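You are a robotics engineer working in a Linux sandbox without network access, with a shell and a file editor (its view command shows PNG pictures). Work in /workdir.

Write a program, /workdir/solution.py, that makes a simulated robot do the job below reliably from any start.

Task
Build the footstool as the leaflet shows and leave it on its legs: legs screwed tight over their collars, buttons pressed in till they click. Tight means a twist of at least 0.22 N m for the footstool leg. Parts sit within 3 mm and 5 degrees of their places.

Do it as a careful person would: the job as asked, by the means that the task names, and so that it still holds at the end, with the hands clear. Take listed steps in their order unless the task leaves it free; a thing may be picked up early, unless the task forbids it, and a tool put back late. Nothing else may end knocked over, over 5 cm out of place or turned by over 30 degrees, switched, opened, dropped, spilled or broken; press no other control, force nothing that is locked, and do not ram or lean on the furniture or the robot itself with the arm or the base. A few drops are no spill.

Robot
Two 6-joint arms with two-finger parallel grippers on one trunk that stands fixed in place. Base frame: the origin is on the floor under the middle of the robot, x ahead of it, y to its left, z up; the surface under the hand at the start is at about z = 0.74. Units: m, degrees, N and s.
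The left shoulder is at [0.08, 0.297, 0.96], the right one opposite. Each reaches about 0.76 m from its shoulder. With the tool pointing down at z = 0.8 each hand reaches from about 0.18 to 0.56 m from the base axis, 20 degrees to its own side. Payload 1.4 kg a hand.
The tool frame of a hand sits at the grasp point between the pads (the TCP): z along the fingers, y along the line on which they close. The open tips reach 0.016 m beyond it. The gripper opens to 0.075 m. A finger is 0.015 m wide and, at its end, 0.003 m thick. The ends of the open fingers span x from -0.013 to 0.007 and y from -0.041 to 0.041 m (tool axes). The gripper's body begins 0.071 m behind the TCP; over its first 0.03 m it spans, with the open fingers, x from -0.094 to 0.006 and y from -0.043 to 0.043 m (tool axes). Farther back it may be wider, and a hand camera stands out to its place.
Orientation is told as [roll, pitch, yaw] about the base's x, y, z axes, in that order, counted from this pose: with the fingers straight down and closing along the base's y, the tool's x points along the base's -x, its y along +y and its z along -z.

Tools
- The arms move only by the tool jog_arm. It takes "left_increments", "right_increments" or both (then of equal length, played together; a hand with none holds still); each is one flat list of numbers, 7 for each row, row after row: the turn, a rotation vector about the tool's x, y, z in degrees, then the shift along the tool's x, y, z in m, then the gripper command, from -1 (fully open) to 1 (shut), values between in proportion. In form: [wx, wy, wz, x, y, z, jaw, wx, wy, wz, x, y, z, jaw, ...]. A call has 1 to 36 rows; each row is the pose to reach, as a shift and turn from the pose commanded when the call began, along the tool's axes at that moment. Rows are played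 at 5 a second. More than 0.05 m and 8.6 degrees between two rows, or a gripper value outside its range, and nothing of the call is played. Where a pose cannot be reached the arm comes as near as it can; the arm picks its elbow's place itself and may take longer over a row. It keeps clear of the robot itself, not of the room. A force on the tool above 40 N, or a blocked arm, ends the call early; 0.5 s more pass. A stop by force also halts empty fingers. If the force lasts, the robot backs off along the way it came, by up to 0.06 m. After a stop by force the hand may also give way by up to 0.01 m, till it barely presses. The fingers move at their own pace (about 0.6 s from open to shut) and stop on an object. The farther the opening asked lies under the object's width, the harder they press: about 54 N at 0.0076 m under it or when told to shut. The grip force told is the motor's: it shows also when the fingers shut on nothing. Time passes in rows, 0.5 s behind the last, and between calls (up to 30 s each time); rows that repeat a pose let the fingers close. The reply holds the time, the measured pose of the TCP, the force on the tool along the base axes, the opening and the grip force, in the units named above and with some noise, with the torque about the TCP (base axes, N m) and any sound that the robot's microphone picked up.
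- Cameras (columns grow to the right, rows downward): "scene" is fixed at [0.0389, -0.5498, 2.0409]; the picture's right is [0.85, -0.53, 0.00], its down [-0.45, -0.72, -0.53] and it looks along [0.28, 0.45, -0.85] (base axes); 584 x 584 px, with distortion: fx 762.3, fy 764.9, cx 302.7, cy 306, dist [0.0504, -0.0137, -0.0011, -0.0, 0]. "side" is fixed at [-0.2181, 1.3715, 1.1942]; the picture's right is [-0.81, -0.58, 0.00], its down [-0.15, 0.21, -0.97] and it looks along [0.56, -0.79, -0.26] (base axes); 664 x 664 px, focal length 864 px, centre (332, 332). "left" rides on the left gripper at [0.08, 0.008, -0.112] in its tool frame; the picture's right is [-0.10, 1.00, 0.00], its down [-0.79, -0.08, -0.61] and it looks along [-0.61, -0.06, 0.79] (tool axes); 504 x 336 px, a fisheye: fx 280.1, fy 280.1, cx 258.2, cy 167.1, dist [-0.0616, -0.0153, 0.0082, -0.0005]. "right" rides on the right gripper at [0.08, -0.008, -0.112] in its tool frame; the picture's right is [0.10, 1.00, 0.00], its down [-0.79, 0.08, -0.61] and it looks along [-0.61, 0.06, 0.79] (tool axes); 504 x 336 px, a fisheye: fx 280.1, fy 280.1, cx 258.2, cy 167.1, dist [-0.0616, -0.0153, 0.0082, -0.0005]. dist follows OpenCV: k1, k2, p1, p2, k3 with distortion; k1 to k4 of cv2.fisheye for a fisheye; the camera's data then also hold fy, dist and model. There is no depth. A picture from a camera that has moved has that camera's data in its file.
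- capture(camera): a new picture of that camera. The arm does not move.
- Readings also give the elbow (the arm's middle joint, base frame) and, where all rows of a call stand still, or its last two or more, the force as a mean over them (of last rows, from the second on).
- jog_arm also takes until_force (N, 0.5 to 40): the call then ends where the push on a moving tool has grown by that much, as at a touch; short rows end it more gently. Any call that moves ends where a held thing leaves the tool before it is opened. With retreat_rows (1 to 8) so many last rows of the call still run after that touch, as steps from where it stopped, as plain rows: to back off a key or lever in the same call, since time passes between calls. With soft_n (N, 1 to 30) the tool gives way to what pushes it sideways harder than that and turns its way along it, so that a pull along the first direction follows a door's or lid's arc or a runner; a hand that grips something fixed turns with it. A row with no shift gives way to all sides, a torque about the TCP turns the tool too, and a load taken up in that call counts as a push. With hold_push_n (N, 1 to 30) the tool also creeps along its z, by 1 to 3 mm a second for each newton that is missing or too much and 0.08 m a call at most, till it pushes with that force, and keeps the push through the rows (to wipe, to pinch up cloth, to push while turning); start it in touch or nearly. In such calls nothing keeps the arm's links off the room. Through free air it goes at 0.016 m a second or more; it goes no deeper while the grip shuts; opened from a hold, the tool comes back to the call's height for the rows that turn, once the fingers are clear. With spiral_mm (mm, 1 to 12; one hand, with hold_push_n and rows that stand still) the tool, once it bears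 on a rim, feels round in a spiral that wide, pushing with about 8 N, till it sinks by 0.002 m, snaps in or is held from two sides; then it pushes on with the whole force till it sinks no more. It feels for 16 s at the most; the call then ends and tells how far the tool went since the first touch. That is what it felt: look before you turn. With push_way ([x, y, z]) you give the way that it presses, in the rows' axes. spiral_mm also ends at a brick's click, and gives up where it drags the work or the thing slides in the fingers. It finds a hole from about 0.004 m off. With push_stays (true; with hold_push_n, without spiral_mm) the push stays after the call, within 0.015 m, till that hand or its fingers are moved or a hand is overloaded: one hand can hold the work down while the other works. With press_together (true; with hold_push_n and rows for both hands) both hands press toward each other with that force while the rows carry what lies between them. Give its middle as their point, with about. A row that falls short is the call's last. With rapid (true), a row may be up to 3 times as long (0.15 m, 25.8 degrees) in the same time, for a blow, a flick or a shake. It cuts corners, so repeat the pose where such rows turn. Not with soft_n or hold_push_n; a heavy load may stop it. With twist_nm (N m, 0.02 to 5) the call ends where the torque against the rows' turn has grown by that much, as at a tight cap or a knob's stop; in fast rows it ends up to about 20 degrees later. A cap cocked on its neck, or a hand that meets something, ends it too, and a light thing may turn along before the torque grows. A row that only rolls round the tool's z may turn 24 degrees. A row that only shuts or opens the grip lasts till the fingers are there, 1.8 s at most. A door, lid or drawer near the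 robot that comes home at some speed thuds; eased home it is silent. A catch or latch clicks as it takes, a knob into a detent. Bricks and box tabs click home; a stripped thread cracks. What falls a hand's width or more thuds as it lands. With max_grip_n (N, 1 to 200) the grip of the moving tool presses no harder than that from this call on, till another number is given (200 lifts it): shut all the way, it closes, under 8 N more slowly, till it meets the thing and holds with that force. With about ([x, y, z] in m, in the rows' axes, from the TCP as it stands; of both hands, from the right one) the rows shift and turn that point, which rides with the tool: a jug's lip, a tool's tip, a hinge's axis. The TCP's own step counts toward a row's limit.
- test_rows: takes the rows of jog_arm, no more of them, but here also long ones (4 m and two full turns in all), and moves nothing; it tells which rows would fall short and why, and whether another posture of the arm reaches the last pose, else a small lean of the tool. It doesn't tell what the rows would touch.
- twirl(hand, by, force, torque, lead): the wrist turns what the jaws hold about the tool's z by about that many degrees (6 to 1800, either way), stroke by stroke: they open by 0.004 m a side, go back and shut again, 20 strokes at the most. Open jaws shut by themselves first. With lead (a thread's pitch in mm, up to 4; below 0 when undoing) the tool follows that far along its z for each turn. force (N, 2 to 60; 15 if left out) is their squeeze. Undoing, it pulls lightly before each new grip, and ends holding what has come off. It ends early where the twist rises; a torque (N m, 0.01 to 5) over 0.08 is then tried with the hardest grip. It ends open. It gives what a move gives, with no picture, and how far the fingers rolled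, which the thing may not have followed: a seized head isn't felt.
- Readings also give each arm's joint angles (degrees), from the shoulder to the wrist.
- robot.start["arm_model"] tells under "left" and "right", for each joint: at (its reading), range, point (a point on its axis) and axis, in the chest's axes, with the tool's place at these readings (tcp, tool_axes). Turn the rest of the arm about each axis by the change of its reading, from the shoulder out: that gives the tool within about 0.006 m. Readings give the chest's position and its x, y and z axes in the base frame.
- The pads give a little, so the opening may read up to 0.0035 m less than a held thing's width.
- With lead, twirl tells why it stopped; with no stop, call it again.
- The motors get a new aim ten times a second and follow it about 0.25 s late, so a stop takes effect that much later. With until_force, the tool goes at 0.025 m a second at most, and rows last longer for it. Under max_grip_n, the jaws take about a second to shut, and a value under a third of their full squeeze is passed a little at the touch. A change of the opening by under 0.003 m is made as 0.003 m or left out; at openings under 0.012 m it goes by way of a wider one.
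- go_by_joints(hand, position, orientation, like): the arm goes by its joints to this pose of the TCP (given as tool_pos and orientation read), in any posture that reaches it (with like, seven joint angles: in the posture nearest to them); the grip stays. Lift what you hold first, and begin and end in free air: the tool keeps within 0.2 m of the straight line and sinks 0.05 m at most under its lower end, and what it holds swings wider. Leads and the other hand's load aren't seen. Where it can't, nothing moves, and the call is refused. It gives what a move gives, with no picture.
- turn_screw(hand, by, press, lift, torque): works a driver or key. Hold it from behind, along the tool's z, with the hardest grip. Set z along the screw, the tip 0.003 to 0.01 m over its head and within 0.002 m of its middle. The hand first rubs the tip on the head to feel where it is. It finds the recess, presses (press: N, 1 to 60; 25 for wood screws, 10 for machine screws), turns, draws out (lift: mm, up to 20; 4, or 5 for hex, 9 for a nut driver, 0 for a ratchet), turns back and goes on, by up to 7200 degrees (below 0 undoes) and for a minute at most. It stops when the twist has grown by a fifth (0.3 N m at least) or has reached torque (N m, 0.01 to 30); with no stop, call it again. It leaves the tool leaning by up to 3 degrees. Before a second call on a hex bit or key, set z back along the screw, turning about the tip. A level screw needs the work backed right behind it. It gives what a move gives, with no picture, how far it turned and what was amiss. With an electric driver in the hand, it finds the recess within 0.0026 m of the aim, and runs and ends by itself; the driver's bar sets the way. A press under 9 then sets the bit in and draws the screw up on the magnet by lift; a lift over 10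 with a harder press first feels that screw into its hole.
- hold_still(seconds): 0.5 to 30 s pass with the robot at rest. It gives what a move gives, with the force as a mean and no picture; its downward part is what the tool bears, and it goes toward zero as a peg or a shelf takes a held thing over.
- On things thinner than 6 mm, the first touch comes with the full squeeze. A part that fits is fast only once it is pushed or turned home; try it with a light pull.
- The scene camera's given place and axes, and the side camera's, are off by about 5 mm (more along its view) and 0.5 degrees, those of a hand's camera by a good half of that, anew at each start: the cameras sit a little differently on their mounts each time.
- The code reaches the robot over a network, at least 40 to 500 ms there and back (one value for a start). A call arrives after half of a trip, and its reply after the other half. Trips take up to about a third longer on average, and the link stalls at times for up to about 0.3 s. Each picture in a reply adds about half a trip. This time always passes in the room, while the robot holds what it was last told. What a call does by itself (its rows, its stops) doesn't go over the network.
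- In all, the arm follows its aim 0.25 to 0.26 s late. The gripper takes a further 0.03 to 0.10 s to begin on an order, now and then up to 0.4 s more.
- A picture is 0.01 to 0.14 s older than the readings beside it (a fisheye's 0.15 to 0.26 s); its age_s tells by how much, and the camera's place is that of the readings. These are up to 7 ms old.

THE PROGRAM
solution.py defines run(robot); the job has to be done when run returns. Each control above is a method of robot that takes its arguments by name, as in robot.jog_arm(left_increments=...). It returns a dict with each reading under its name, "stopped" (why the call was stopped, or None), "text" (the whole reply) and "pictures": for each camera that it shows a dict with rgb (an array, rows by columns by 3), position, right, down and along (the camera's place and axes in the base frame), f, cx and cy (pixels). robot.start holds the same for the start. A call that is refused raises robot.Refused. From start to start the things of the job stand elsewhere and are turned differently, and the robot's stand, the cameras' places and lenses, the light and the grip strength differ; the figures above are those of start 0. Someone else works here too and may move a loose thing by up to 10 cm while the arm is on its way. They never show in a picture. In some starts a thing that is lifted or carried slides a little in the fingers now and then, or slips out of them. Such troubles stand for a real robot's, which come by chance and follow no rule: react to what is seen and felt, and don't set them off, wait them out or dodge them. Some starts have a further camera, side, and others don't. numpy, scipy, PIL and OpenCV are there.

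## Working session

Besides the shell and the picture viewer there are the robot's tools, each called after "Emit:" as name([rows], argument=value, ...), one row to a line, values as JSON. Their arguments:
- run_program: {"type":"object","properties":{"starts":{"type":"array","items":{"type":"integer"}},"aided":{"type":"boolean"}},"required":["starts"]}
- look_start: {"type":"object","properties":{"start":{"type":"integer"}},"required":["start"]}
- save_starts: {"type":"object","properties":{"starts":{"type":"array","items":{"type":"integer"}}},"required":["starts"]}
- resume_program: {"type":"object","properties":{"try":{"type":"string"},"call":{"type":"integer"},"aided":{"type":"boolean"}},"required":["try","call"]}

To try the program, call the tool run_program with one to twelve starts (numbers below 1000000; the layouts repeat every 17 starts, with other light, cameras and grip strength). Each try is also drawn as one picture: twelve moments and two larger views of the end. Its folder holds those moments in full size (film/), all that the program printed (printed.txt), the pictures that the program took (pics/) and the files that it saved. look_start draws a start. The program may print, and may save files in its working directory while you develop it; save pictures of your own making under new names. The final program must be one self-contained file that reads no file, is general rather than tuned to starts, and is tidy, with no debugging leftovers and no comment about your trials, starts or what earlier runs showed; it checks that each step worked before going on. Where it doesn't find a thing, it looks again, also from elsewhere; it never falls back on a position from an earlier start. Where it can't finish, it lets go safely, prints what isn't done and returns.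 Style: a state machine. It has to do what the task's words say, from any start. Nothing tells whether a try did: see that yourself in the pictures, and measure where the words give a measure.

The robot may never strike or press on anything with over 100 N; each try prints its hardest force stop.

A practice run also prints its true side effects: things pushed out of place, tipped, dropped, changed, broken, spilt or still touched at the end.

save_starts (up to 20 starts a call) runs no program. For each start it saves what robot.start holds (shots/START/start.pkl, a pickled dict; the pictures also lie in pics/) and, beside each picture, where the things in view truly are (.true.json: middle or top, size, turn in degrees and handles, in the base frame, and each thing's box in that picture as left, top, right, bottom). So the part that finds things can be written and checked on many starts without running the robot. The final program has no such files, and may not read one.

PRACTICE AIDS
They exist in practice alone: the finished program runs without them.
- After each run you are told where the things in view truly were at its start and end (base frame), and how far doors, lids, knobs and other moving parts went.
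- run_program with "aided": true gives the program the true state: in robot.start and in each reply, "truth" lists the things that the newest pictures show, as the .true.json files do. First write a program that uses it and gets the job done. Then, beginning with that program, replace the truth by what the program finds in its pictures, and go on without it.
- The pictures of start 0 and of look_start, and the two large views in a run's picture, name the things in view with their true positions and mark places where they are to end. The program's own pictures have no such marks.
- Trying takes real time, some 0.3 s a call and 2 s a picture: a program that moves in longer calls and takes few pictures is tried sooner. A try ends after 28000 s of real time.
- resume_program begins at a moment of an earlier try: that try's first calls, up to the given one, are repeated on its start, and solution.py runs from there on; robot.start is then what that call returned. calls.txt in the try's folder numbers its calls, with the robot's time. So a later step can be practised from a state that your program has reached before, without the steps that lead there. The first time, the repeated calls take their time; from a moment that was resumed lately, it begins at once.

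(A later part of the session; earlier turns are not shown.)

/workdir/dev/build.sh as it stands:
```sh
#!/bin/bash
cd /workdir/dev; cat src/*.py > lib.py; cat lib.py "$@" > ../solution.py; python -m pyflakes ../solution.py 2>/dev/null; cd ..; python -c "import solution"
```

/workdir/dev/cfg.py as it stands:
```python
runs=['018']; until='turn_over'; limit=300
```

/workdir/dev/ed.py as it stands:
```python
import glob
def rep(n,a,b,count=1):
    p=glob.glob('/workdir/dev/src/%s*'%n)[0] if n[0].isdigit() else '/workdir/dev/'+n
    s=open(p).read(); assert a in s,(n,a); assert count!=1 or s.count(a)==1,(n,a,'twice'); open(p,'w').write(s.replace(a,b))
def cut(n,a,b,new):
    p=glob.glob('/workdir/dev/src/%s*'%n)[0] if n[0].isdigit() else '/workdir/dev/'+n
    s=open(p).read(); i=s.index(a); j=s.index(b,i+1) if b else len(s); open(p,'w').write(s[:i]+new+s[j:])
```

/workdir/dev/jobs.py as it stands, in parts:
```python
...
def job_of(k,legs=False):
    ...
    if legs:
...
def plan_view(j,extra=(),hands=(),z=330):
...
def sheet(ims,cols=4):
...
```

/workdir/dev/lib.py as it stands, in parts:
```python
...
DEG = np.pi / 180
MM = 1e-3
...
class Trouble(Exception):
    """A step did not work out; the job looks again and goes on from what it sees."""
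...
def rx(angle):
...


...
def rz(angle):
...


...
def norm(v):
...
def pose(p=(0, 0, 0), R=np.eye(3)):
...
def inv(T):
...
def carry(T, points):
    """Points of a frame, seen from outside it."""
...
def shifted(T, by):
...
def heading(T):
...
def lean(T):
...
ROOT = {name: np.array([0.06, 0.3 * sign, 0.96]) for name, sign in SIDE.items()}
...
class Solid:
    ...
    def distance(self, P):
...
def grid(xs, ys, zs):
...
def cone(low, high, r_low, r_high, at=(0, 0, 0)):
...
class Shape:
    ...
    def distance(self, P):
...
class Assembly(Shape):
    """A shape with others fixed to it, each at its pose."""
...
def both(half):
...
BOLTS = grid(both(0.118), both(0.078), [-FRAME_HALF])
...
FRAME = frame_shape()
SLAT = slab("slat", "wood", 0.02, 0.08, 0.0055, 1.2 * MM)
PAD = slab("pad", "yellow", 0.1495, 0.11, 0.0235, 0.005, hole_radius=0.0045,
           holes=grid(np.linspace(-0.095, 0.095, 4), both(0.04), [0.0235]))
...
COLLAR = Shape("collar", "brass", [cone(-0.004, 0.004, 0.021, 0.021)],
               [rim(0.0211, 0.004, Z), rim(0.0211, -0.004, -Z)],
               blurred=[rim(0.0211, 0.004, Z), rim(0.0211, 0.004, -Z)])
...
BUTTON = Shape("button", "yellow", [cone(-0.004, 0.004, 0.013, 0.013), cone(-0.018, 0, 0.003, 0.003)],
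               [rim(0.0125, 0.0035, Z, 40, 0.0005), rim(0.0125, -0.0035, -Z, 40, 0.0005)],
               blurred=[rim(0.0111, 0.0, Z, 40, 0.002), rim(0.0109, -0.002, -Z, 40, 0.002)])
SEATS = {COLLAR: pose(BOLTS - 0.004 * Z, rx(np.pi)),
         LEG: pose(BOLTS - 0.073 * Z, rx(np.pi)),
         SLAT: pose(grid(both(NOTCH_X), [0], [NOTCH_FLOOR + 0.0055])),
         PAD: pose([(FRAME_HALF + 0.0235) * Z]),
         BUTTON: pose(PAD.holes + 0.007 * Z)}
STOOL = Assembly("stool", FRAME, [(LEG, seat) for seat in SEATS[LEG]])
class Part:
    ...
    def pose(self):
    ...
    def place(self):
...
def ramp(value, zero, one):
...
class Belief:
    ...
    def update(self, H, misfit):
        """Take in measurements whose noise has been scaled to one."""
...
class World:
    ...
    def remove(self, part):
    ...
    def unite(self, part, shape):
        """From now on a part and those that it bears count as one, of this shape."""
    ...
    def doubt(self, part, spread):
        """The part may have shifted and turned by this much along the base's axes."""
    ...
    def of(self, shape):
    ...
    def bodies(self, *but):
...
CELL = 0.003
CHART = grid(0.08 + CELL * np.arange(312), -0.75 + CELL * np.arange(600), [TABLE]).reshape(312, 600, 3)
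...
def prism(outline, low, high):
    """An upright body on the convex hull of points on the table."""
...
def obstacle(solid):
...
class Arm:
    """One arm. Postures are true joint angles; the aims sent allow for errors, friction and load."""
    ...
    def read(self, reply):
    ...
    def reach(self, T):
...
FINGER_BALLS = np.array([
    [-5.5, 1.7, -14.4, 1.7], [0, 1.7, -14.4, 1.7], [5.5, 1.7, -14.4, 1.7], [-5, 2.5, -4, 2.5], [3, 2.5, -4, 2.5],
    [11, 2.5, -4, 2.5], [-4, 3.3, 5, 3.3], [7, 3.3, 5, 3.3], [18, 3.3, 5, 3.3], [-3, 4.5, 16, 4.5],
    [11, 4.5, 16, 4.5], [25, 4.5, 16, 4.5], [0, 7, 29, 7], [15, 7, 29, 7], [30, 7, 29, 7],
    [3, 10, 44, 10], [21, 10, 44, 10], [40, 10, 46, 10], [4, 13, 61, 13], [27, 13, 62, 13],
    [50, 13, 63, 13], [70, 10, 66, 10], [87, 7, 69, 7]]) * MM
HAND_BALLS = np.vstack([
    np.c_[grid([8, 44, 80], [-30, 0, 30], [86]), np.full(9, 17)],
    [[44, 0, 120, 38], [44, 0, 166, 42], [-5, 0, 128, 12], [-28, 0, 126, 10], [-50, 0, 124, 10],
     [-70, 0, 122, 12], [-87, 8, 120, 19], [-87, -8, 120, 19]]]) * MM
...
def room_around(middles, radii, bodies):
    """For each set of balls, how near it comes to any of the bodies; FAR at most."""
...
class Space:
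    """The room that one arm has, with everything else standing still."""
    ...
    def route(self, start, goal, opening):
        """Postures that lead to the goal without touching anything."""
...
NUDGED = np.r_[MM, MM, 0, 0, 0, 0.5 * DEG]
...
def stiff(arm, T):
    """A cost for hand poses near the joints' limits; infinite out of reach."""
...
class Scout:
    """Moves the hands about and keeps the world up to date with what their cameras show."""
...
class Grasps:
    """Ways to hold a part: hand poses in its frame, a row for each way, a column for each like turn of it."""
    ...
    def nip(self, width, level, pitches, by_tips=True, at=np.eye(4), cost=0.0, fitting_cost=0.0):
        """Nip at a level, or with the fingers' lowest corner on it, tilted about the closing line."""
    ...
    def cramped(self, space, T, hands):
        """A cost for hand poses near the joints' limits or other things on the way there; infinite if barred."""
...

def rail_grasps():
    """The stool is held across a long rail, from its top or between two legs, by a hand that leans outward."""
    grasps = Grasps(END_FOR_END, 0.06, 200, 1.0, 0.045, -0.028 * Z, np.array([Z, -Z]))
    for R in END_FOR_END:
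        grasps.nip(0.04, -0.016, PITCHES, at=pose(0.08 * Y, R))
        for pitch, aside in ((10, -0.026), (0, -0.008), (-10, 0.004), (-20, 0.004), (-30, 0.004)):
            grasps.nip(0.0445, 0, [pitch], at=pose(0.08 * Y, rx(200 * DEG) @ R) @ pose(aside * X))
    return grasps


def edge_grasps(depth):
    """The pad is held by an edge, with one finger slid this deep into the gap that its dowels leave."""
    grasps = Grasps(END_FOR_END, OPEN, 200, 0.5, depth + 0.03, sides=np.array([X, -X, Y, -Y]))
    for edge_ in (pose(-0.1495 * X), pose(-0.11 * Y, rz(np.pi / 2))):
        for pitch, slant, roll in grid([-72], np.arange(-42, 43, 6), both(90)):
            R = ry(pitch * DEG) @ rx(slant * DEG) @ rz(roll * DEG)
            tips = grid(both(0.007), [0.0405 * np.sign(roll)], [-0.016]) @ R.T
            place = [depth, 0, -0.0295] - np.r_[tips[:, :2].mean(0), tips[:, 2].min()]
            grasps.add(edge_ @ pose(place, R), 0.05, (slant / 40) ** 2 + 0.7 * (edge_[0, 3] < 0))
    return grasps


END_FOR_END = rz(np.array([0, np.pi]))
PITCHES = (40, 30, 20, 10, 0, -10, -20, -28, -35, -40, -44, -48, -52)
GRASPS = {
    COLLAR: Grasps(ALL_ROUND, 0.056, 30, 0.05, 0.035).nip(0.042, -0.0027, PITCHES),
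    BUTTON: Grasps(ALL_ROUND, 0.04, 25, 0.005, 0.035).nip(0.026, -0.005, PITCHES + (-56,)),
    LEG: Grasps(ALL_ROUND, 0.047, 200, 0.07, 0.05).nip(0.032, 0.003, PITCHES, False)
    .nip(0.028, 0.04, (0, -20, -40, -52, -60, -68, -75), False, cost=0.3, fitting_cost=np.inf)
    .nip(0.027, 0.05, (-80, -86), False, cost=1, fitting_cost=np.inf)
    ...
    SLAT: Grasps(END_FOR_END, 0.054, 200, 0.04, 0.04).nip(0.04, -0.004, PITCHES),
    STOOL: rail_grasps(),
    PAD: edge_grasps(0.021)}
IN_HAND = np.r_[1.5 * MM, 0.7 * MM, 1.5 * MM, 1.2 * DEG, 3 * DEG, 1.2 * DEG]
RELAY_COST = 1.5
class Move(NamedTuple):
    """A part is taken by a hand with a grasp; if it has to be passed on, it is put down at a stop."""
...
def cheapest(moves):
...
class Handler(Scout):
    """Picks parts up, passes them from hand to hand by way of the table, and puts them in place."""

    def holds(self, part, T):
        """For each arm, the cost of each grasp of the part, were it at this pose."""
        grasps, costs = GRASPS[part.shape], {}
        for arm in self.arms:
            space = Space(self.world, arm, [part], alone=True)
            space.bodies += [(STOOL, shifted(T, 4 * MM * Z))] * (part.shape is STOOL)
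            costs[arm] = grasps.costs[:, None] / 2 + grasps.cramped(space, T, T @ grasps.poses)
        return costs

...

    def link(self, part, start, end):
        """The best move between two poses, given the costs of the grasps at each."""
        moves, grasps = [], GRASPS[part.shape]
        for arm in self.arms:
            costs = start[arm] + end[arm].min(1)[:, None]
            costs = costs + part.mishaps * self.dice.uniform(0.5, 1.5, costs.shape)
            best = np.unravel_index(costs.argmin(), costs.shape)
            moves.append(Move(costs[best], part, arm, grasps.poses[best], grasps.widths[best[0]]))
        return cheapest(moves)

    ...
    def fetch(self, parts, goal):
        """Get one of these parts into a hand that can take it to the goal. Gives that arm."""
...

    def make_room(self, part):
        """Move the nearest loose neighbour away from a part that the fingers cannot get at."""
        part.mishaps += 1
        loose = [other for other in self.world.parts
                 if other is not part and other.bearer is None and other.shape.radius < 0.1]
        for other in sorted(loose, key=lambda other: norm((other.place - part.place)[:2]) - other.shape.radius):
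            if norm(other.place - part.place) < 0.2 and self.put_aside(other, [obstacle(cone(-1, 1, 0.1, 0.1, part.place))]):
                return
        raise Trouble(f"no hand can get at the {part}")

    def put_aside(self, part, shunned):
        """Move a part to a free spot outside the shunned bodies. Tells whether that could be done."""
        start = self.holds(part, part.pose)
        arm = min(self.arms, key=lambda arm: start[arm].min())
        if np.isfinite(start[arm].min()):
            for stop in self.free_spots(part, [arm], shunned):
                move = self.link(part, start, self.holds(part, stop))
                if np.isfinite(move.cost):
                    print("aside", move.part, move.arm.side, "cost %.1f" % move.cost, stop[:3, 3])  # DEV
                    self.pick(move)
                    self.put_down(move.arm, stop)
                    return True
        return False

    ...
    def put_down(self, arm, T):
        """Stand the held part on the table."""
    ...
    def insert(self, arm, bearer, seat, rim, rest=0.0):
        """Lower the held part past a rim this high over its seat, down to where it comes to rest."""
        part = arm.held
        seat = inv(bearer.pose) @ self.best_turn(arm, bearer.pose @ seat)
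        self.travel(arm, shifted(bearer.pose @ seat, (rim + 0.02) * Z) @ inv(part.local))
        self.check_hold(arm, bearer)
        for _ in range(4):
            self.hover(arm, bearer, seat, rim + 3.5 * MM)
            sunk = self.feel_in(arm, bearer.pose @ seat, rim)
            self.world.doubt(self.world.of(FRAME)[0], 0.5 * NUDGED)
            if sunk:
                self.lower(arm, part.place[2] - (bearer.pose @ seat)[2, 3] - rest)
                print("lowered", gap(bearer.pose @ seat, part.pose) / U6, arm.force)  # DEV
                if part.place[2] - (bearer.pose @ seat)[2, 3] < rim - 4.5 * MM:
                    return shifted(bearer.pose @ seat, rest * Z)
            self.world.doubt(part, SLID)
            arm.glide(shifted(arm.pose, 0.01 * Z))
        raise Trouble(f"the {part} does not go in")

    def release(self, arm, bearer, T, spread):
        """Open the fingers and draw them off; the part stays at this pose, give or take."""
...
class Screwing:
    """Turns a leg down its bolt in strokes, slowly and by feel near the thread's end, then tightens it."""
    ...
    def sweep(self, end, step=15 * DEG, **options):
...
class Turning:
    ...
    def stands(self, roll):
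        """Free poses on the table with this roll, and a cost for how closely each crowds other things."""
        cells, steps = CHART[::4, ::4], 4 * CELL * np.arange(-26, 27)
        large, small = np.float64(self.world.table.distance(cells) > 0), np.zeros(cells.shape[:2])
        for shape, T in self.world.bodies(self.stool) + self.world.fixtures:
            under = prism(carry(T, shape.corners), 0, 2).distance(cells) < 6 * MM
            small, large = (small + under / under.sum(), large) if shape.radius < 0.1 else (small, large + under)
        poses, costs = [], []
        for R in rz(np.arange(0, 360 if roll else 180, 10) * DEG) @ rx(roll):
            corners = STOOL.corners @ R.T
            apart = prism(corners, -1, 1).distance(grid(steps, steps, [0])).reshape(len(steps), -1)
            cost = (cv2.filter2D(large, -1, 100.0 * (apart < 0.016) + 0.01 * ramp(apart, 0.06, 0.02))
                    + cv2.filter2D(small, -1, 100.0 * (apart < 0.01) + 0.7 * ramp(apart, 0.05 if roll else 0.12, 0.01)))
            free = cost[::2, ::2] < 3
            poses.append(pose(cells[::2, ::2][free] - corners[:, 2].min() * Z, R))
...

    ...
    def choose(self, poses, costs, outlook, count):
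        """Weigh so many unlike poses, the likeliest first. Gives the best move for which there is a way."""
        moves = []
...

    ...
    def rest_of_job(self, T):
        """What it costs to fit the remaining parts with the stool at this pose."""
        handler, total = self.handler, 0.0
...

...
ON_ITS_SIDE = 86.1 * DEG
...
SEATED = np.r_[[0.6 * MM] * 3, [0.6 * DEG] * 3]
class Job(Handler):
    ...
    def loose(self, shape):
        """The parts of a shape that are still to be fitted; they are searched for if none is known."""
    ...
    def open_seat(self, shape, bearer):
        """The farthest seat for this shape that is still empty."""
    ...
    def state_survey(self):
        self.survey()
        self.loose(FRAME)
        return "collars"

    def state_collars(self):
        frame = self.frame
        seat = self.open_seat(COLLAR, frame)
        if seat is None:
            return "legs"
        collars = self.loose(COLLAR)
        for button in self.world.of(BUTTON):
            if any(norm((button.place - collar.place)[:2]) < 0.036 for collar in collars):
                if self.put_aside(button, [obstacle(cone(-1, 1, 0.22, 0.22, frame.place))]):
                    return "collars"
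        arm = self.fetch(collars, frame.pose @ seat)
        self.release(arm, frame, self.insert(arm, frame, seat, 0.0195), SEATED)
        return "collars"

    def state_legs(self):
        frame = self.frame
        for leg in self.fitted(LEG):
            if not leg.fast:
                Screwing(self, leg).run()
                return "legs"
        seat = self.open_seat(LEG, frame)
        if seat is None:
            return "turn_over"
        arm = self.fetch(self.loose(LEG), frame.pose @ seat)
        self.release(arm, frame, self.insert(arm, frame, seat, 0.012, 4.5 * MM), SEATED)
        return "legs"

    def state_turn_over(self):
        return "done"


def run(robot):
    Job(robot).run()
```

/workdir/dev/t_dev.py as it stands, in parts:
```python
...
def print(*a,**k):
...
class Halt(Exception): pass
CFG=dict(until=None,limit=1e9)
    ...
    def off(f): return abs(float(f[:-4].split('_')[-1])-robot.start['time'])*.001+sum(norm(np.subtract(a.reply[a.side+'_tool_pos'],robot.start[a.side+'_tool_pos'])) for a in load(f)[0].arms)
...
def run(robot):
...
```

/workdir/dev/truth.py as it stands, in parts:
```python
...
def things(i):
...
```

```bash
cd /workdir/dev; cat > tmp.py <<'E'
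exec(open('/workdir/dev/jobs.py').read())
j=job_of(9,True); f=j.frame
for p in j.world.parts[:]:
    if p is not f: j.world.remove(p)
j.world.fixtures=j.world.fixtures[:1]
for a in j.arms: a.errors.values[:6]=0
L=j.arms[1]; j.arms=[L]
yaws=np.arange(30,131,10)
sets={}
def G(roll,lst,w=.0445,lev=0):
    g = Grasps(END_FOR_END[:1], 0.06, 200, 1.0, 0.045, -0.028 * Z, np.array([Z, -Z]))
    for R in END_FOR_END:
        for p,a in lst: g.nip(w,lev,[p],at=pose(0.08 * Y, rx(roll * DEG) @ R) @ pose(a*MM * X))
    return g
for t in (20,27):
    for lst in ([(10,-25)],[(0,-6)],[(-15,-15)],[(-30,-20)],[(25,-45)]): sets['U%d/%d'%(t,lst[0][0])]=G(180+t,lst)
for t in (12,20,27):
    for p in (0,-20,-35,-50,30): sets['T%d/%d'%(t,p)]=G(-t,[(p,0)],lev=-.006)
print('          ','  '.join('r%.2f      '%r for r in np.arange(.3,.61,.05)),yaws)
for n,g in sets.items():
    GRASPS[STOOL]=g; s=''
    for r in np.arange(.3,.61,.05):
        for y in yaws:
            T=pose([.06+r,.3,.841],rz((y+90)*DEG)@rx(ON_ITS_SIDE))
            c=j.holds(f,T)[L].min(1)-g.costs/2
            s+='#' if c.min()<1.2 else '+' if c.min()<4 else '-' if stiff(L,T@g.poses[:,0]).min()<2 else '.'
        s+='  '
    print('%-10s'%n,s)
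E
python tmp.py
```

```text
           r0.30        r0.35        r0.40        r0.45        r0.50        r0.55        r0.60       [ 30  40  50  60  70  80  90 100 110 120 130]
U20/10     ##--.......  ###-.......  ###-.......  ###-.......  ###-.......  ###........  ###........  
U20/0      +##--......  ####-......  ####-......  ####-......  ####-......  ####.......  ###........  
U20/-15    ..----.....  .-----.....  ------.....  ------.....  ------.....  ------.....  -----......  
U20/-30    ....--+....  ...####....  .-#####-...  #######-...  #######-...  #######....  ######-....  
U20/25     --.........  --.........  #+.........  ##-........  ##+........  ##+........  ##+........  
U27/10     ###-.......  ###+.......  ####.......  ####.......  ###-.......  ###........  ##.........  
U27/0      ####-......  ####+......  ####+......  ####-......  ####-......  ####.......  ###........  
U27/-15    .+####-....  .#####-....  ######-....  ######.....  ######.....  #####-.....  #####......  
U27/-30    ...####-...  ..+####-...  -+#####-...  #######-...  #######-...  #######....  ######.....  
U27/25     ---........  #--........  #--........  ##-........  ##.........  ##.........  #+.........  
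T12/0      ........-##  ........-##  ........-##  ........-##  ........-##  .........##  ..........#  
T12/-20    ......-####  ......-####  ......-####  ......-####  ......-####  .......####  ........###  
T12/-35    .....-###..  .....#####.  .....######  .....######  .....######  .....-#####  ......#####  
T12/-50    .....--....  ...-.---...  ....-------  ....-------  ....-------  ....-------  ....-------  
T12/30     ...........  ...........  ...........  ..........#  ..........#  .........-#  .........-#  
T20/0      ........###  ........###  ........###  ........###  ........-##  .........##  ..........#  
T20/-20    ......#####  ......#####  ......#####  ......#####  ......-####  .......####  ........###  
T20/-35    ....-####+.  ....-######  ....-######  ....-######  .....######  .....-#####  ......-####  
T20/-50    ...-----...  ...------..  ...--------  ...--------  ...--------  ....-------  ....-------  
T20/30     ...........  ...........  ...........  ...........  ...........  ...........  ...........  
T27/0      .......-###  .......-###  ........###  ........###  ........-##  .........-#  ...........  
T27/-20    .....-#####  .....-#####  .....-#####  ......#####  ......-####  .......####  ........###  
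T27/-35    ....+#####.  ....#######  ....+######  ....-######  ....-######  .....-#####  ......-####  
T27/-50    ...-----...  ...------..  ...--------  ...--------  ...--------  ....-------  ....-------  
T27/30     ...........  ...........  ...........  ...........  ...........  ...........  ...........  
```

```bash
cd /workdir/dev; cat > tmp2.py <<'E'
exec(open('/workdir/dev/jobs.py').read())
finger = FINGER_BALLS + [0, .03, 0, 0]
B=np.vstack([finger, finger * [1, -1, 1, 1], HAND_BALLS])
LEGS=Assembly('x',COLLAR,STOOL.pieces[1:])
offs=np.arange(-40,21,5); print('    ',offs)
for tau in (22,25):
  for p in (10,0,-10,-20,-30,-38):
    row=[]
    for o in offs:
        g=Grasps(END_FOR_END,0,0,0,0).nip(.04,0,[p],at=pose([o*MM,.08,0],rx(np.pi+tau*DEG)))
        row.append(min((LEGS.distance(carry(g.poses[0,0],B[:,:3])-b*Z)-B[:,3]).min()/MM for b in (0,.02,.045)))
    print(tau,p,np.int32(row), carry(g.poses[0,0],grid(both(.007),[-.0225],[-.016])).ravel()/MM)
E
python tmp2.py
```

```text
     [-40 -35 -30 -25 -20 -15 -10  -5   0   5  10  15  20]
22 10 [ 20  22  20  15  10   5   0  -4  -9 -13 -18 -22 -25] [ 11.89 101.77   6.17  25.68 100.86   8.43]
22 0 [ 13  12  12  13  13  15  17  12   7   2  -2  -6 -11] [ 13.   100.86   8.43  27.   100.86   8.43]
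22 -10 [15 12 10  8  7  6  5  6  6  8 10  9  4] [ 14.32 100.86   8.43  28.11 101.77   6.17]
22 -20 [22 18 14 11  7  4  2  0 -1 -2 -2 -1  0] [ 15.82 100.86   8.43  28.97 102.66   3.99]
22 -30 [  6  11  15  16  12   7   3   0  -3  -7  -9 -11 -12] [ 17.44 100.86   8.43  29.56 103.48   1.94]
22 -38 [ -6  -1   3   8  13  10   6   1  -2  -7 -11 -14 -17] [ 18.79 100.86   8.43  29.83 104.09   0.44]
25 10 [ 27  25  21  16  11   6   1  -2  -7 -11 -15 -19 -21] [ 11.89 101.42   7.31  25.68 100.39   9.51]
25 0 [ 20  19  18  19  20  21  18  13   8   3  -1  -6 -11] [ 13.   100.39   9.51  27.   100.39   9.51]
25 -10 [20 18 15 13 12 11 11 11 12 13 15 10  5] [ 14.32 100.39   9.51  28.11 101.42   7.31]
25 -20 [22 21 18 14 11  8  6  4  3  2  2  3  3] [ 15.82 100.39   9.51  28.97 102.42   5.17]
25 -30 [ 7 12 16 18 13  9  6  2  0 -3 -5 -7 -8] [ 17.44 100.39   9.51  29.56 103.35   3.16]
25 -38 [ -4   0   4   9  14  11   7   2  -1  -5  -9 -12 -15] [ 18.79 100.39   9.51  29.83 104.03   1.7 ]
```

```bash
cd /workdir/dev; python - <<'E'
from ed import *
cut('60','def rail_grasps','def edge_grasps','''def rail_grasps():
    """The stool is held across a long rail: from its top, or from below by a hand that leans out between the legs."""
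    grasps = Grasps(END_FOR_END, 0.06, 200, 1.0, 0.045, -0.028 * Z, np.array([Z, -Z]))
    for R in END_FOR_END:
        grasps.nip(0.04, -0.016, (20, 0, -20, -35, -45), at=pose(0.08 * Y, R))
        grasps.nip(0.045, -0.016, (0, -20, -28, -35, -42), at=pose(0.08 * Y, rx(-17 * DEG) @ R))
        for pitch, aside in ((10, -0.025), (0, -0.01), (-10, 0), (-20, -0.02), (-30, -0.02), (-38, -0.02)):
            grasps.nip(0.045, 0.002, [pitch], at=pose(0.08 * Y, rx(204 * DEG) @ R) @ pose(aside * X))
    return grasps


''')
E
./build.sh t_dev.py; python tflip.py
```

```text
376 0 l 2.5 4.2s 17 [0.49 0.23 0.84] 10 p154 [  7  17  57 -96 -12 -97] [  2   3  24 -62 -31 -78] [ 11  16   4 -45 -47 -14] [ 16  30   0 -40 -69   7] [ 15  37  -3 -46 -68  11]
0 there is no room to turn the stool over
439 1 r 2.3 16.7s 15 [0.42 0.26 0.84] -150 p136 [ 61  60 -14 -88  -5  30] [ 65  46 -29 -74   1  40] [  52   49  -15 -111   30  -66] [  45   48   -9 -109   33  -67]
1 l 23.0 23.2s 21 [0.44 0.23 0.89] 30 p38 [  12    5   68 -141  -34   65] [ 12 -42  69 -97 -23  50] [-16   1  15 -47  31  55] [-27  39 -21 -24  37  49]
      [9.72 9.72 0.87]
954 2 l 2.9 2.3s 16 [0.54 0.19 0.84] 0 p149 [  12   25   42  -87  -23 -100] [  0  12  14 -58 -46 -47] [  9  34  -4 -62 -67  31] [  8  38  -4 -65 -67  26]
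2 l 8.9 4.7s 30 [0.56 0.38 0.89] 60 p38 [-31  55 -26 -44  72  -5] [-19  19 -12 -38  42  10] [ 10  11  13 -59  16  48] [ 12  17  13 -66  15  47]
      [2.25 2.09 0.37]
1329 3 l 0.9 5.2s 30 [ 0.44 -0.03  0.84] 0 p154 [-43  18  53 -97   3 -61] [-32  -3  25 -73 -19  -2] [-18  19  21 -93 -55  54] [-19  27  17 -98 -54  56]
3 r 20.2 43.4s 53 [0.46 0.09 0.89] 80 p32 [  19   24   39 -130   38  -64] [  27   10   33 -119   41  -65] [ 43  17  -6 -59  16   8] [ 53  34 -12 -53   0  30]
      [10.28  2.19  6.87]
970 4 l 1.0 11.5s 30 [ 0.44 -0.01  0.84] 0 p154 [-46  19  51 -93   9 -46] [-32  -4  26 -70 -17   3] [-15  16  24 -90 -57  51] [-16  24  21 -96 -56  53]
4 r 9.1 6.6s 45 [0.54 0.14 0.89] 90 p38 [  23   26   41 -137   28  -68] [ 30  13  13 -84  20 -58] [ 42  33 -25 -39  12  28] [ 45  49 -34 -50  13  44]
      [2.12 3.14 1.98]
1051 5 l 1.5 7.6s 30 [0.44 0.09 0.84] -10 p136 [-43  58 -18 -41  43  50] [-24  10   3 -57   0  53] [  -4   11   45 -118  -52   55]
5 r 16.7 7.9s 34 [0.51 0.14 0.89] 100 p38 [  39   32   29 -134    3  -77] [ 42  18   5 -83   3 -62] [ 47  44 -45 -33  18  51] [ 44  45 -29 -49  20  54]
      [ 2.73 10.29  1.86]
741 6 l 0.8 5.2s 29 [ 0.46 -0.01  0.84] 0 p154 [-49  29  35 -88   9 -47] [-48  15  25 -82   8 -43] [-24  24  -9 -40 -24  39] [-15  32   9 -91 -57  51]
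6 r 15.2 7.8s 11 [0.49 0.07 0.89] 110 p26 [  19   31   23 -116   45  -61] [ 27  14   5 -68  33 -47] [ 36  16  -9 -48  27  36] [ 43  31 -11 -43  11  66]
      [2.48 4.24 7.26]
1006 7 l 1.4 5.4s 30 [0.51 0.11 0.84] 20 p154 [-14  20  52 -97  -6 -82] [ -8  -1  25 -74 -24 -12] [  0  20  21 -95 -54  55] [   0   28   17 -100  -53   57]
7 r 19.7 23.6s 11 [0.49 0.19 0.89] 100 p38 [  31   47    0 -113   39  -63] [  34   40   -9 -105   40  -67] [ 46  38 -30 -66  21  16] [ 53  44 -27 -51  15  46]
      [10.2   2.27  5.16]
627 8 l 1.2 4.7s 30 [0.56 0.02 0.84] 0 p149 [-26  21  45 -96  -8 -64] [-29   7  22 -79 -32 -14] [-11  28   4 -90 -52  56] [-11  32   9 -98 -52  56]
8 r 13.4 6.4s 6 [0.51 0.14 0.89] 90 p38 [  20   45    3 -119   30  -67] [  28   33   -1 -110   33  -67] [ 39  39 -30 -67  16  13] [ 47  46 -30 -52  12  43]
      [1.14 1.34 8.94]
468 9 r 2.1 2.9s 30 [0.44 0.28 0.84] -160 p136 [ 69  52   0 -95  -5  28] [ 66  40 -10 -97  -1  24] [  55   45   -8 -116   21  -62] [  49   49  -10 -111   20  -72]
9 l 27.7 47.6s 27 [0.46 0.31 0.89] 20 p32 [  21   14   48 -116  -56   49] [  16    0   45 -100  -56   49] [ -8   3  12 -56 -14  28] [-20  30 -17 -25  29  32] [-17  32 -12 -33  29  29]
      [ 2.04  9.72 14.68]
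1025 10 l 1.3 3.8s 30 [0.51 0.14 0.84] 0 p142 [-32  46   4 -71  31  12] [-36  39   4 -67  34  10] [-25  16  11 -72 -13  21] [   0   21   23 -105  -52   50] [   2   22   28 -106  -56   51]
10 r 16.1 12.1s 24 [0.46 0.23 0.89] 110 p38 [  37   45    4 -121   15  -73] [ 43  21   0 -80  11 -48] [ 52  43 -43 -28  14  34] [ 54  54 -47 -41  20  54]
      [1.33 9.82 2.6 ]
1295 11 there is no room to turn the stool over
128 12 l 1.3 4.0s 7 [0.49 0.11 0.84] -10 p136 [-33  41  16 -82  37  17] [-34  34  10 -74  36  17] [-26  10  21 -80 -10  23] [   0   16   32 -111  -53   55] [   0   17   35 -113  -56   51]
12 l 15.9 3.1s 4 [0.51 0.26 0.89] 10 p38 [-43  47 -13 -43  72   2] [-27   9   4 -36  43   5] [  2   7   9 -50 -13  14] [ 11  14  17 -66 -14   8]
      [9.81 2.03 1.98]
803 13 l 1.0 4.9s 30 [0.42 0.02 0.84] -10 p142 [-50  51  -7 -41  37  52] [-33   7   8 -56   0  55] [ -15   12   42 -117  -49   58]
13 r 29.7 44.2s 37 [0.39 0.14 0.89] 150 p17 [  23   33   22 -110   51  -62] [ 34   1  26 -79  31 -21] [ 45  16  -6 -44  21  56] [ 55  30  -6 -39   2  93]
      [ 9.67  4.96 14.17]
477 14 l 1.2 4.9s 28 [ 0.51 -0.01  0.84] -10 p149 [-19  32  30 -89 -16 -82] [-34   9  20 -79 -32 -43] [-12  23   9 -81 -60  46] [-14  38   0 -90 -58  49]
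14 r 9.6 3.8s 15 [0.54 0.02 0.89] 120 p26 [  19   36   19 -119   37  -67] [ 23  18   1 -69  28 -46] [ 27  20 -13 -44  31  50] [ 31  34 -14 -36  20  87]
      [2.57 3.74 1.11]
845 15 l 1.2 16.1s 30 [0.49 0.09 0.84] 0 p154 [-20  31  31 -87  -5 -80] [-13   9   4 -54 -30 -24] [ -2  30   1 -62 -66  30] [ -3  37  -2 -68 -65  32]
15 r 16.7 6.1s 25 [0.56 0.14 0.89] 100 p38 [  35   36   20 -128   17  -73] [ 38  23  -4 -78  14 -59] [ 43  48 -46 -43  19  52] [ 43  51 -41 -43  21  55]
      [6.6  6.53 1.29]
494 16 l 1.2 4.9s 22 [0.49 0.11 0.84] 0 p142 [-32  45   4 -65  34  22] [-33  39  -1 -58  33  22] [-27  14  14 -71 -10  27] [  -4   18   28 -109  -49   53] [  -1   19   32 -111  -52   55]
16 r 19.8 20.2s 6 [0.49 0.21 0.89] 110 p38 [  37   38   17 -128   15  -73] [ 42  24  -5 -77  12 -58] [ 51  48 -44 -43  20  54] [ 51  50 -39 -44  21  57]
      [1.63 9.93 6.37]
```

```bash
cd /workdir/dev; cat > src/70_turn.py <<'E'


# ---------------------------------------------------------------- moving the frame and turning it over

ON_ITS_SIDE = 86.1 * DEG


def least(costs):
    return min(grasps.min() for grasps in costs.values())


def stretch(T, points, side="left"):
    """How far an arm has to reach for these points of a part, for each pose of it."""
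    places = points @ np.swapaxes(T[..., :3, :3], -1, -2) + T[..., None, :3, 3]
    return norm((places - ROOT[side])[..., :2])


class Siting:
    """Finds where to set the frame or the stool down next, and how to hold it on the way."""

    def __init__(self, handler, part):
        self.handler, self.world, self.part = handler, handler.world, part
        self.grasps = GRASPS[part.shape]
        self.start = handler.holds(part, part.pose)
        from_top = np.where(self.grasps.poses[:, :1, 2, 2] > 0, 0, np.inf)
        self.top_only = {arm: from_top + 1.5 * (arm.side == "right") for arm in handler.arms}

    def stands(self, roll):
        """Free poses on the table with this roll, and a cost for how closely each crowds other things."""
        cells, steps = CHART[::4, ::4], 4 * CELL * np.arange(-22, 23)
        taken = np.float64(self.world.table.distance(cells) > 0)
        for shape, T in self.world.bodies(self.part) + self.world.fixtures:
            under = prism(carry(T, shape.corners), 0, 2).distance(cells) < 6 * MM
            taken += under * max(1, 40 / (1 + under.sum()))
        poses, costs = [], []
        for R in rz(np.arange(0, 360 if roll % np.pi else 180, 7.5) * DEG) @ rx(roll):
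            corners = self.part.shape.corners @ R.T
            apart = prism(corners, -1, 1).distance(grid(steps, steps, [0])).reshape(len(steps), -1)
            cost = cv2.filter2D(taken, -1, 100.0 * (apart < 0.012) + 0.01 * ramp(apart, 0.06, 0.015))[::2, ::2]
            poses.append(pose(cells[::2, ::2][cost < 3] - corners[:, 2].min() * Z, R))
            costs.append(cost[cost < 3])
        return np.vstack(poses), np.concatenate(costs)

    def reach_costs(self, poses, start):
        """For each pose, what the best grasp costs by the joints' limits alone, on top of these costs."""
        costs = np.full(len(poses), np.inf)
        for arm in self.handler.arms:
            for hands, cost in zip(self.grasps.poses, start[arm].min(1) + self.grasps.costs / 2):
                for T in (poses @ hand for hand in hands if np.isfinite(cost)):
                    if np.any(T[:, 2, 3] > poses[:, 2, 3] - 0.04):
                        costs = np.minimum(costs, cost + 2 * stiff(arm, shifted(T, 0.02 * Z)))
        return costs

    def choose(self, poses, costs, outlook, count):
        """Weigh so many unlike poses, the likeliest first. Gives the best move for which there is a way."""
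        moves, costs = [], costs + self.reach_costs(poses, self.start)
        for _ in range(4 * count):
            if len(moves) < count and np.isfinite(costs).any():
                T = poses[costs.argmin()]
                move = self.handler.link(self.part, self.start, self.handler.holds(self.part, T, self.start))
                if np.isfinite(move.cost):
                    move = move._replace(cost=move.cost + costs.min() / 2 + outlook(T), stop=T)
                moves += [move] * bool(np.isfinite(move.cost))
                costs[norm((poses - T) @ [0.2, 0, 0, 1]) + norm((poses - T) @ [-0.2, 0, 0, 1]) < 0.06] = np.inf
        self.moves = moves  # DEV
        return next(filter(self.has_way, sorted(moves, key=lambda move: move.cost)[:8]), Move(np.inf))

    def has_way(self, move):
        space = Space(self.world, move.arm, [self.part], alone=True)
        space.load = carry(inv(move.grasp), self.part.shape.skin)
        ends = move.stop @ self.grasps.turns @ move.grasp
        ends = np.array([self.part.pose @ move.grasp, ends[self.grasps.cramped(space, move.stop, ends).argmin()]])
        try:
            space.route(*move.arm.reach(shifted(ends, 0.033 * Z)), move.width)
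        except Trouble:
            return False
        return True

    def for_screwing(self):
        """A move of the bare frame that brings its bolts within easy reach, if that is worth it."""
        def strain(T):
            out = stretch(T, BOLTS)
            return np.sum(1.5 * ramp(out, 0.44, 0.6) + 2 * ramp(out, 0.3, 0.2), -1)

        poses, costs = self.stands(np.pi)
        move = self.choose(poses, costs + strain(poses), strain, 5)
        return move if move.cost + 0.3 < strain(self.part.pose) else None

    def on_its_side(self):
        """A move that lays the stool on its side, so that a hand gets at its top."""
        def from_top(T):
            costs = self.handler.holds(self.part, T, self.top_only)
            return least({arm: 2 * costs[arm] + self.top_only[arm] for arm in costs})

        poses, costs = self.stands(ON_ITS_SIDE)
        move = self.choose(poses, costs + self.reach_costs(poses, self.top_only), from_top, 40)
        return move if np.isfinite(move.cost) else None

    def on_its_legs(self):
        """A move that stands the stool where the rest of the job is easiest, if that is worth it."""
        self.start = {arm: costs + self.top_only[arm] for arm, costs in self.start.items()}
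        as_it_is = self.rest_of_job(self.part.pose) if lean(self.part.pose) < 3 * DEG else np.inf
        if as_it_is < 7:
            return None
        poses, costs = self.stands(0.0)
        move = self.choose(poses, costs + self.buttoning(poses), self.rest_of_job, 50)
        return move if move.cost + 1.5 < as_it_is else None

    def buttoning(self, T):
        """A cost for poses of the stool with far-off button holes, or with buttons close by its legs."""
        out = np.minimum(stretch(T, PAD.holes), stretch(T, PAD.holes, "right") + 0.03)
        buttons = np.array([button.pose[:, 3] for button in self.world.of(BUTTON)]).reshape(-1, 4)
        beside = (np.abs(inv(T) @ buttons.T)[..., :2, :] - [[0.15], [0.11]]).max(-2)
        return (np.sum(0.6 * ramp(out, 0.46, 0.6) + 5 * ramp(out, 0.6, 0.64) + ramp(out, 0.27, 0.2), -1)
                + np.sum(3 * ramp(beside, 0.1, 0.02) ** 2, -1))

    def rest_of_job(self, T):
        """What it costs to fit the remaining parts with the stool at this pose."""
        handler, total = self.handler, self.buttoning(T)
        now, self.part.local = self.part.local, T
        self.detail = [total]  # DEV
        for shape, detour in ((SLAT, RELAY_COST), (PAD, 5)):
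            for part in [part for part in self.world.of(shape) if part.bearer is None]:
                start = handler.holds(part, part.pose)
                total += np.mean([min(handler.link(part, start, end).cost, min(least(start), 8) + min(least(end), 30) + detour)
                                  for end in (handler.fits(part, T @ seat) for seat in SEATS[shape])])
                self.detail.append(total)  # DEV
        self.part.local = now
        return total
E
python - <<'E'
from ed import *
cut('60','    def holds','    def link','''    def holds(self, part, T, among=None):
        """For each arm, the cost of each grasp of the part, were it at this pose; infinite where among is."""
        grasps, costs = GRASPS[part.shape], {}
        for arm in self.arms:
            space = Space(self.world, arm, [part] + self.world.of(SLAT) * (part.shape is PAD), alone=True)
            space.bodies += [(part.shape, shifted(T, 4 * MM * Z))] * (part.shape in (FRAME, STOOL))
            rows = np.isfinite(grasps.costs if among is None else among[arm].min(1))
            costs[arm] = np.full(grasps.poses.shape[:2], np.inf)
            costs[arm][rows] = grasps.costs[rows, None] / 2 + grasps.cramped(space, T, T @ grasps.poses[rows])
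        return costs

    def fits(self, part, T):
        """The same for a part that is to be fitted at this pose."""
        costs = self.holds(part, shifted(T, 0.012 * Z * (part.shape is PAD)))
        return {arm: costs[arm] + GRASPS[part.shape].fitting_costs[:, None] for arm in costs}

''')
rep('60','''    STOOL: rail''','''    FRAME: Grasps(END_FOR_END, 0.06, 200, 0.55, 0.04),
    STOOL: rail''')
rep('60','''IN_HAND =''','''for end in END_FOR_END:
    GRASPS[FRAME].nip(0.04, -0.0105, PITCHES, at=pose(0.08 * Y, rx(np.pi) @ end))
IN_HAND =''')
rep('60','''    def make_room(''','''    def shift(self, move):
        print("shift", move.part, move.arm.side, "cost %.1f" % move.cost, "pitch %.0f" % (lean(move.grasp) / DEG), move.stop[:3, 3], "%.0f" % (heading(move.stop) / DEG))  # DEV
        self.pick(move)
        self.put_down(move.arm, move.stop)

    def make_room(''')
rep('60','''                    print("aside", move.part, move.arm.side, "cost %.1f" % move.cost, stop[:3, 3])  # DEV
                    self.pick(move)
                    self.put_down(move.arm, stop)
''','''                    self.shift(move._replace(stop=stop))
''')
rep('60','self.world.doubt(self.world.of(FRAME)[0], 0.5 * NUDGED)','self.world.doubt(bearer.bearer or bearer, 0.5 * NUDGED)')
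rep('90','''        self.loose(FRAME)
        return "collars"
''','''        self.loose(FRAME)
        return "clear_bench"

    def state_clear_bench(self):
        """Make room round the frame: the slats wait on the pad, the buttons farther off."""
        world, frame, pad = self.world, self.frame, self.loose(PAD)[0]
        bench = [obstacle(cone(-1, 1, 0.24, 0.24, frame.place))]
        for button in world.of(BUTTON):
            on_collar = any(norm((button.place - collar.place)[:2]) < 0.036 for collar in world.of(COLLAR))
            if (on_collar or norm(button.place - frame.place) < 0.24) and self.put_aside(button, bench):
                return "clear_bench"
        for slat in world.of(SLAT):
            if slat.place[2] < pad.place[2] and self.lay_on(pad, slat):
                return "clear_bench"
        move = Siting(self, frame).for_screwing()
        if move:
            self.shift(move)
        return "collars"

    def lay_on(self, pad, slat):
        """Lay a slat on the pad, well away from the frame. Tells whether that could be done."""
        start, moves = self.holds(slat, slat.pose), []
        lengthwise = pose(grid([-0.05, 0, 0.05], [-0.075, 0, 0.075], [0.029]), rz(np.pi / 2))
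        for stop in pad.pose @ np.vstack([lengthwise, pose(grid(np.linspace(-0.1, 0.1, 6), [0], [0.029]))]):
            if room_around(carry(stop, SLAT.skin)[None], np.zeros(1), self.world.bodies(pad, slat))[0] > 0.02:
                move = self.link(slat, start, self.holds(slat, stop))
                crowding = 5 * ramp(norm(stop[:3, 3] - self.frame.place), 0.38, 0.2)
                moves.append(move._replace(cost=move.cost + crowding, stop=stop))
        move = cheapest(moves)
        if np.isfinite(move.cost):
            self.shift(move)
        return np.isfinite(move.cost)
''')
cut('90','        collars = self.loose(COLLAR)','        self.release(arm, frame, self.insert(arm, frame, seat, 0.0195)','''        arm = self.fetch(self.loose(COLLAR), frame.pose @ seat)
''')
rep('90','''        if seat is None:
            return "turn_over"
''','''        if seat is None:
            self.world.unite(frame, STOOL)
            return "turn_over"
''')
rep('90','''    def state_turn_over(self):
        return "done"
''','''    def state_turn_over(self):
        siting, upright = Siting(self, self.frame), lean(self.frame.pose) < 3 * DEG
        move = siting.on_its_legs()
        if upright and not move:
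            print("rest", siting.rest_of_job(self.frame.pose), np.diff(siting.detail, prepend=0))  # DEV
            return "slats"
        move = move or Siting(self, self.frame).on_its_side()
        if not move:
            raise Trouble("there is no room to turn the stool over")
        self.shift(move)
        return "turn_over"

    def state_slats(self):
        stool = self.frame
        seat = self.open_seat(SLAT, stool)
        if seat is None:
            return "pad"
        arm = self.fetch(self.loose(SLAT), stool.pose @ seat)
        self.release(arm, stool, self.insert(arm, stool, seat, 0.012), SEATED)
        return "slats"

    def state_pad(self):
        return "done"
''')
E
cat > fake.py <<'E'
# kinematic dry run of the whole job
exec(open('/workdir/dev/jobs.py').read())
import types
OUT=[]
def print(*a,**k):
    if str(a[0]).split()[0] not in ('grip','grasp','nudge','feel','in','lowered','released','put','stroke','tighten','frame'): OUT.append(' '.join(map(str,a)))
def checkpoint(job,state):
    if state!=CFG.get('st'): OUT.append('== %s cpu %.0f t %.0f'%(state,time.process_time()-CFG['c0'],CFG['t']))
    CFG['st']=state
    if state==CFG['until']: raise Halt
def follow(s,postures,rest=2,jaw=None,burden=None,free=True,**o):
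    if burden is not None: s.burden=burden
    for _ in range(3): s.q=s.q+postures[-1]-s.posture
    if jaw is not None: s.opening=s.jaw=np.ravel(jaw)[-1]
    s.reply['stopped']=None; CFG['t']+=.2*(len(postures)+rest)+.8
def grip(s,o,**k): s.jaw=o; s.opening=o or CFG['w']-1.5*MM; CFG['t']+=1.8
Arm.follow,Arm.grip=follow,grip
def look(s,arm,*w): s.view=types.SimpleNamespace(seen=set(s.world.parts),missed=set()); CFG['t']+=.5; return True
Scout.look=look
_pick=Handler.pick
def pick(s,m):
    CFG['w']=m.width
    if m.stop is not None: CFG['ex'].append((m.part.shape,m.stop,(0,0,255) if abs(m.stop[2,2])<.5 else (0,160,0) if m.stop[2,2]>0 else (255,0,255)))
    if m.part.shape is PAD: CFG['h'].append((m.part.pose@m.grasp,(255,0,0))); CFG['ex'].append((PAD,m.part.pose,(255,0,0)))
    _pick(s,m)
Handler.pick=pick
def stroke(s): s.sweep(s.first); s.sweep(s.last); CFG['t']+=9.5*1500*DEG/(s.first-s.last); s.leg.fast=True
Screwing.stroke=stroke
def dry(k,until=None,prep=None):
    j=job_of(k); OUT.clear(); CFG.update(until=until,c0=time.process_time(),t=0,ex=[],h=[],st=None)
    for a in j.arms: a.robot=types.SimpleNamespace(Refused=KeyError)
    if prep: prep(j)
    j0=pickle.loads(pickle.dumps(0)) or job_of(k)
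    try: j.run('clear_bench')
    except Halt: pass
    checkpoint(j,'end')
    return j,plan_view(j0,CFG['ex'],CFG['h'],z=260)
if __name__=='__main__':
    from multiprocessing import Pool
    def one(k):
        try: im=dry(k)[1]
        except Exception: OUT.append(traceback.format_exc()); im=plan_view(job_of(k),z=260)
        open('/tmp/dry%d.txt'%k,'w').write('\n'.join(OUT)+'\n'); return im
    ks=[int(a) for a in sys.argv[1:]] or range(17)
    with __import__('multiprocessing').get_context('fork').Pool(2) as p: sheet(p.map(one,ks,1),5)
E
./build.sh t_dev.py; time python fake.py 0 9; cat /tmp/dry0.txt; tail -n 12 /tmp/dry9.txt
```

```text
== clear_bench cpu 0 t 0
shift button at [0.507, 0.166, 0.758] left cost 0.5 pitch 28 [ 0.3  -0.14  0.76] -0
Traceback (most recent call last):
  File "/workdir/dev/fake.py", line 41, in one
    try: im=dry(k)[1]
            ~~~^^^
  File "/workdir/dev/fake.py", line 34, in dry
    try: j.run('clear_bench')
         ~~~~~^^^^^^^^^^^^^^^
  File "<string>", line 2405, in run
  File "<string>", line 2476, in state_clear_bench
  File "<string>", line 2008, in put_aside
  File "<string>", line 1987, in shift
  File "/workdir/dev/fake.py", line 25, in pick
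    _pick(s,m)
    ~~~~~^^^^^
  File "<string>", line 2017, in pick
  File "<string>", line 1744, in travel
  File "<string>", line 1737, in go
  File "<string>", line 1513, in swing
  File "/workdir/dev/fake.py", line 15, in follow
    s.reply['stopped']=None; CFG['t']+=.2*(len(postures)+rest)+.8
    ~~~~~~~^^^^^^^^^^^
TypeError: 'NoneType' object does not support item assignment

shift stool at [0.403, 0.226, 0.752] right cost 4.0 pitch 149 [0.42 0.19 0.84] -142
shift stool at [0.416, 0.186, 0.841] left cost 3.3 pitch 17 [0.39 0.21 0.84] -142
shift stool at [0.392, 0.21, 0.841] right cost 3.7 pitch 136 [0.42 0.23 0.84] -158
shift stool at [0.416, 0.234, 0.841] right cost 3.7 pitch 142 [0.46 0.21 0.84] -165
shift stool at [0.464, 0.21, 0.841] right cost 3.7 pitch 149 [0.44 0.19 0.84] -150
shift stool at [0.44, 0.186, 0.841] left cost 11.1 pitch 32 [0.37 0.16 0.89] 82
rest 7.97353807194693 [0.14 0.79 0.69 6.36]
== slats cpu 171 t 929
fetch slat at [0.429, 0.586, 0.801] left cost 0.7 pitch 20 False
fetch slat at [0.392, 0.652, 0.801] left cost 0.9 pitch 20 False
== pad cpu 172 t 1000
== end cpu 172 t 1000
real	2m52.720s
user	2m52.519s
sys	0m0.318s
```

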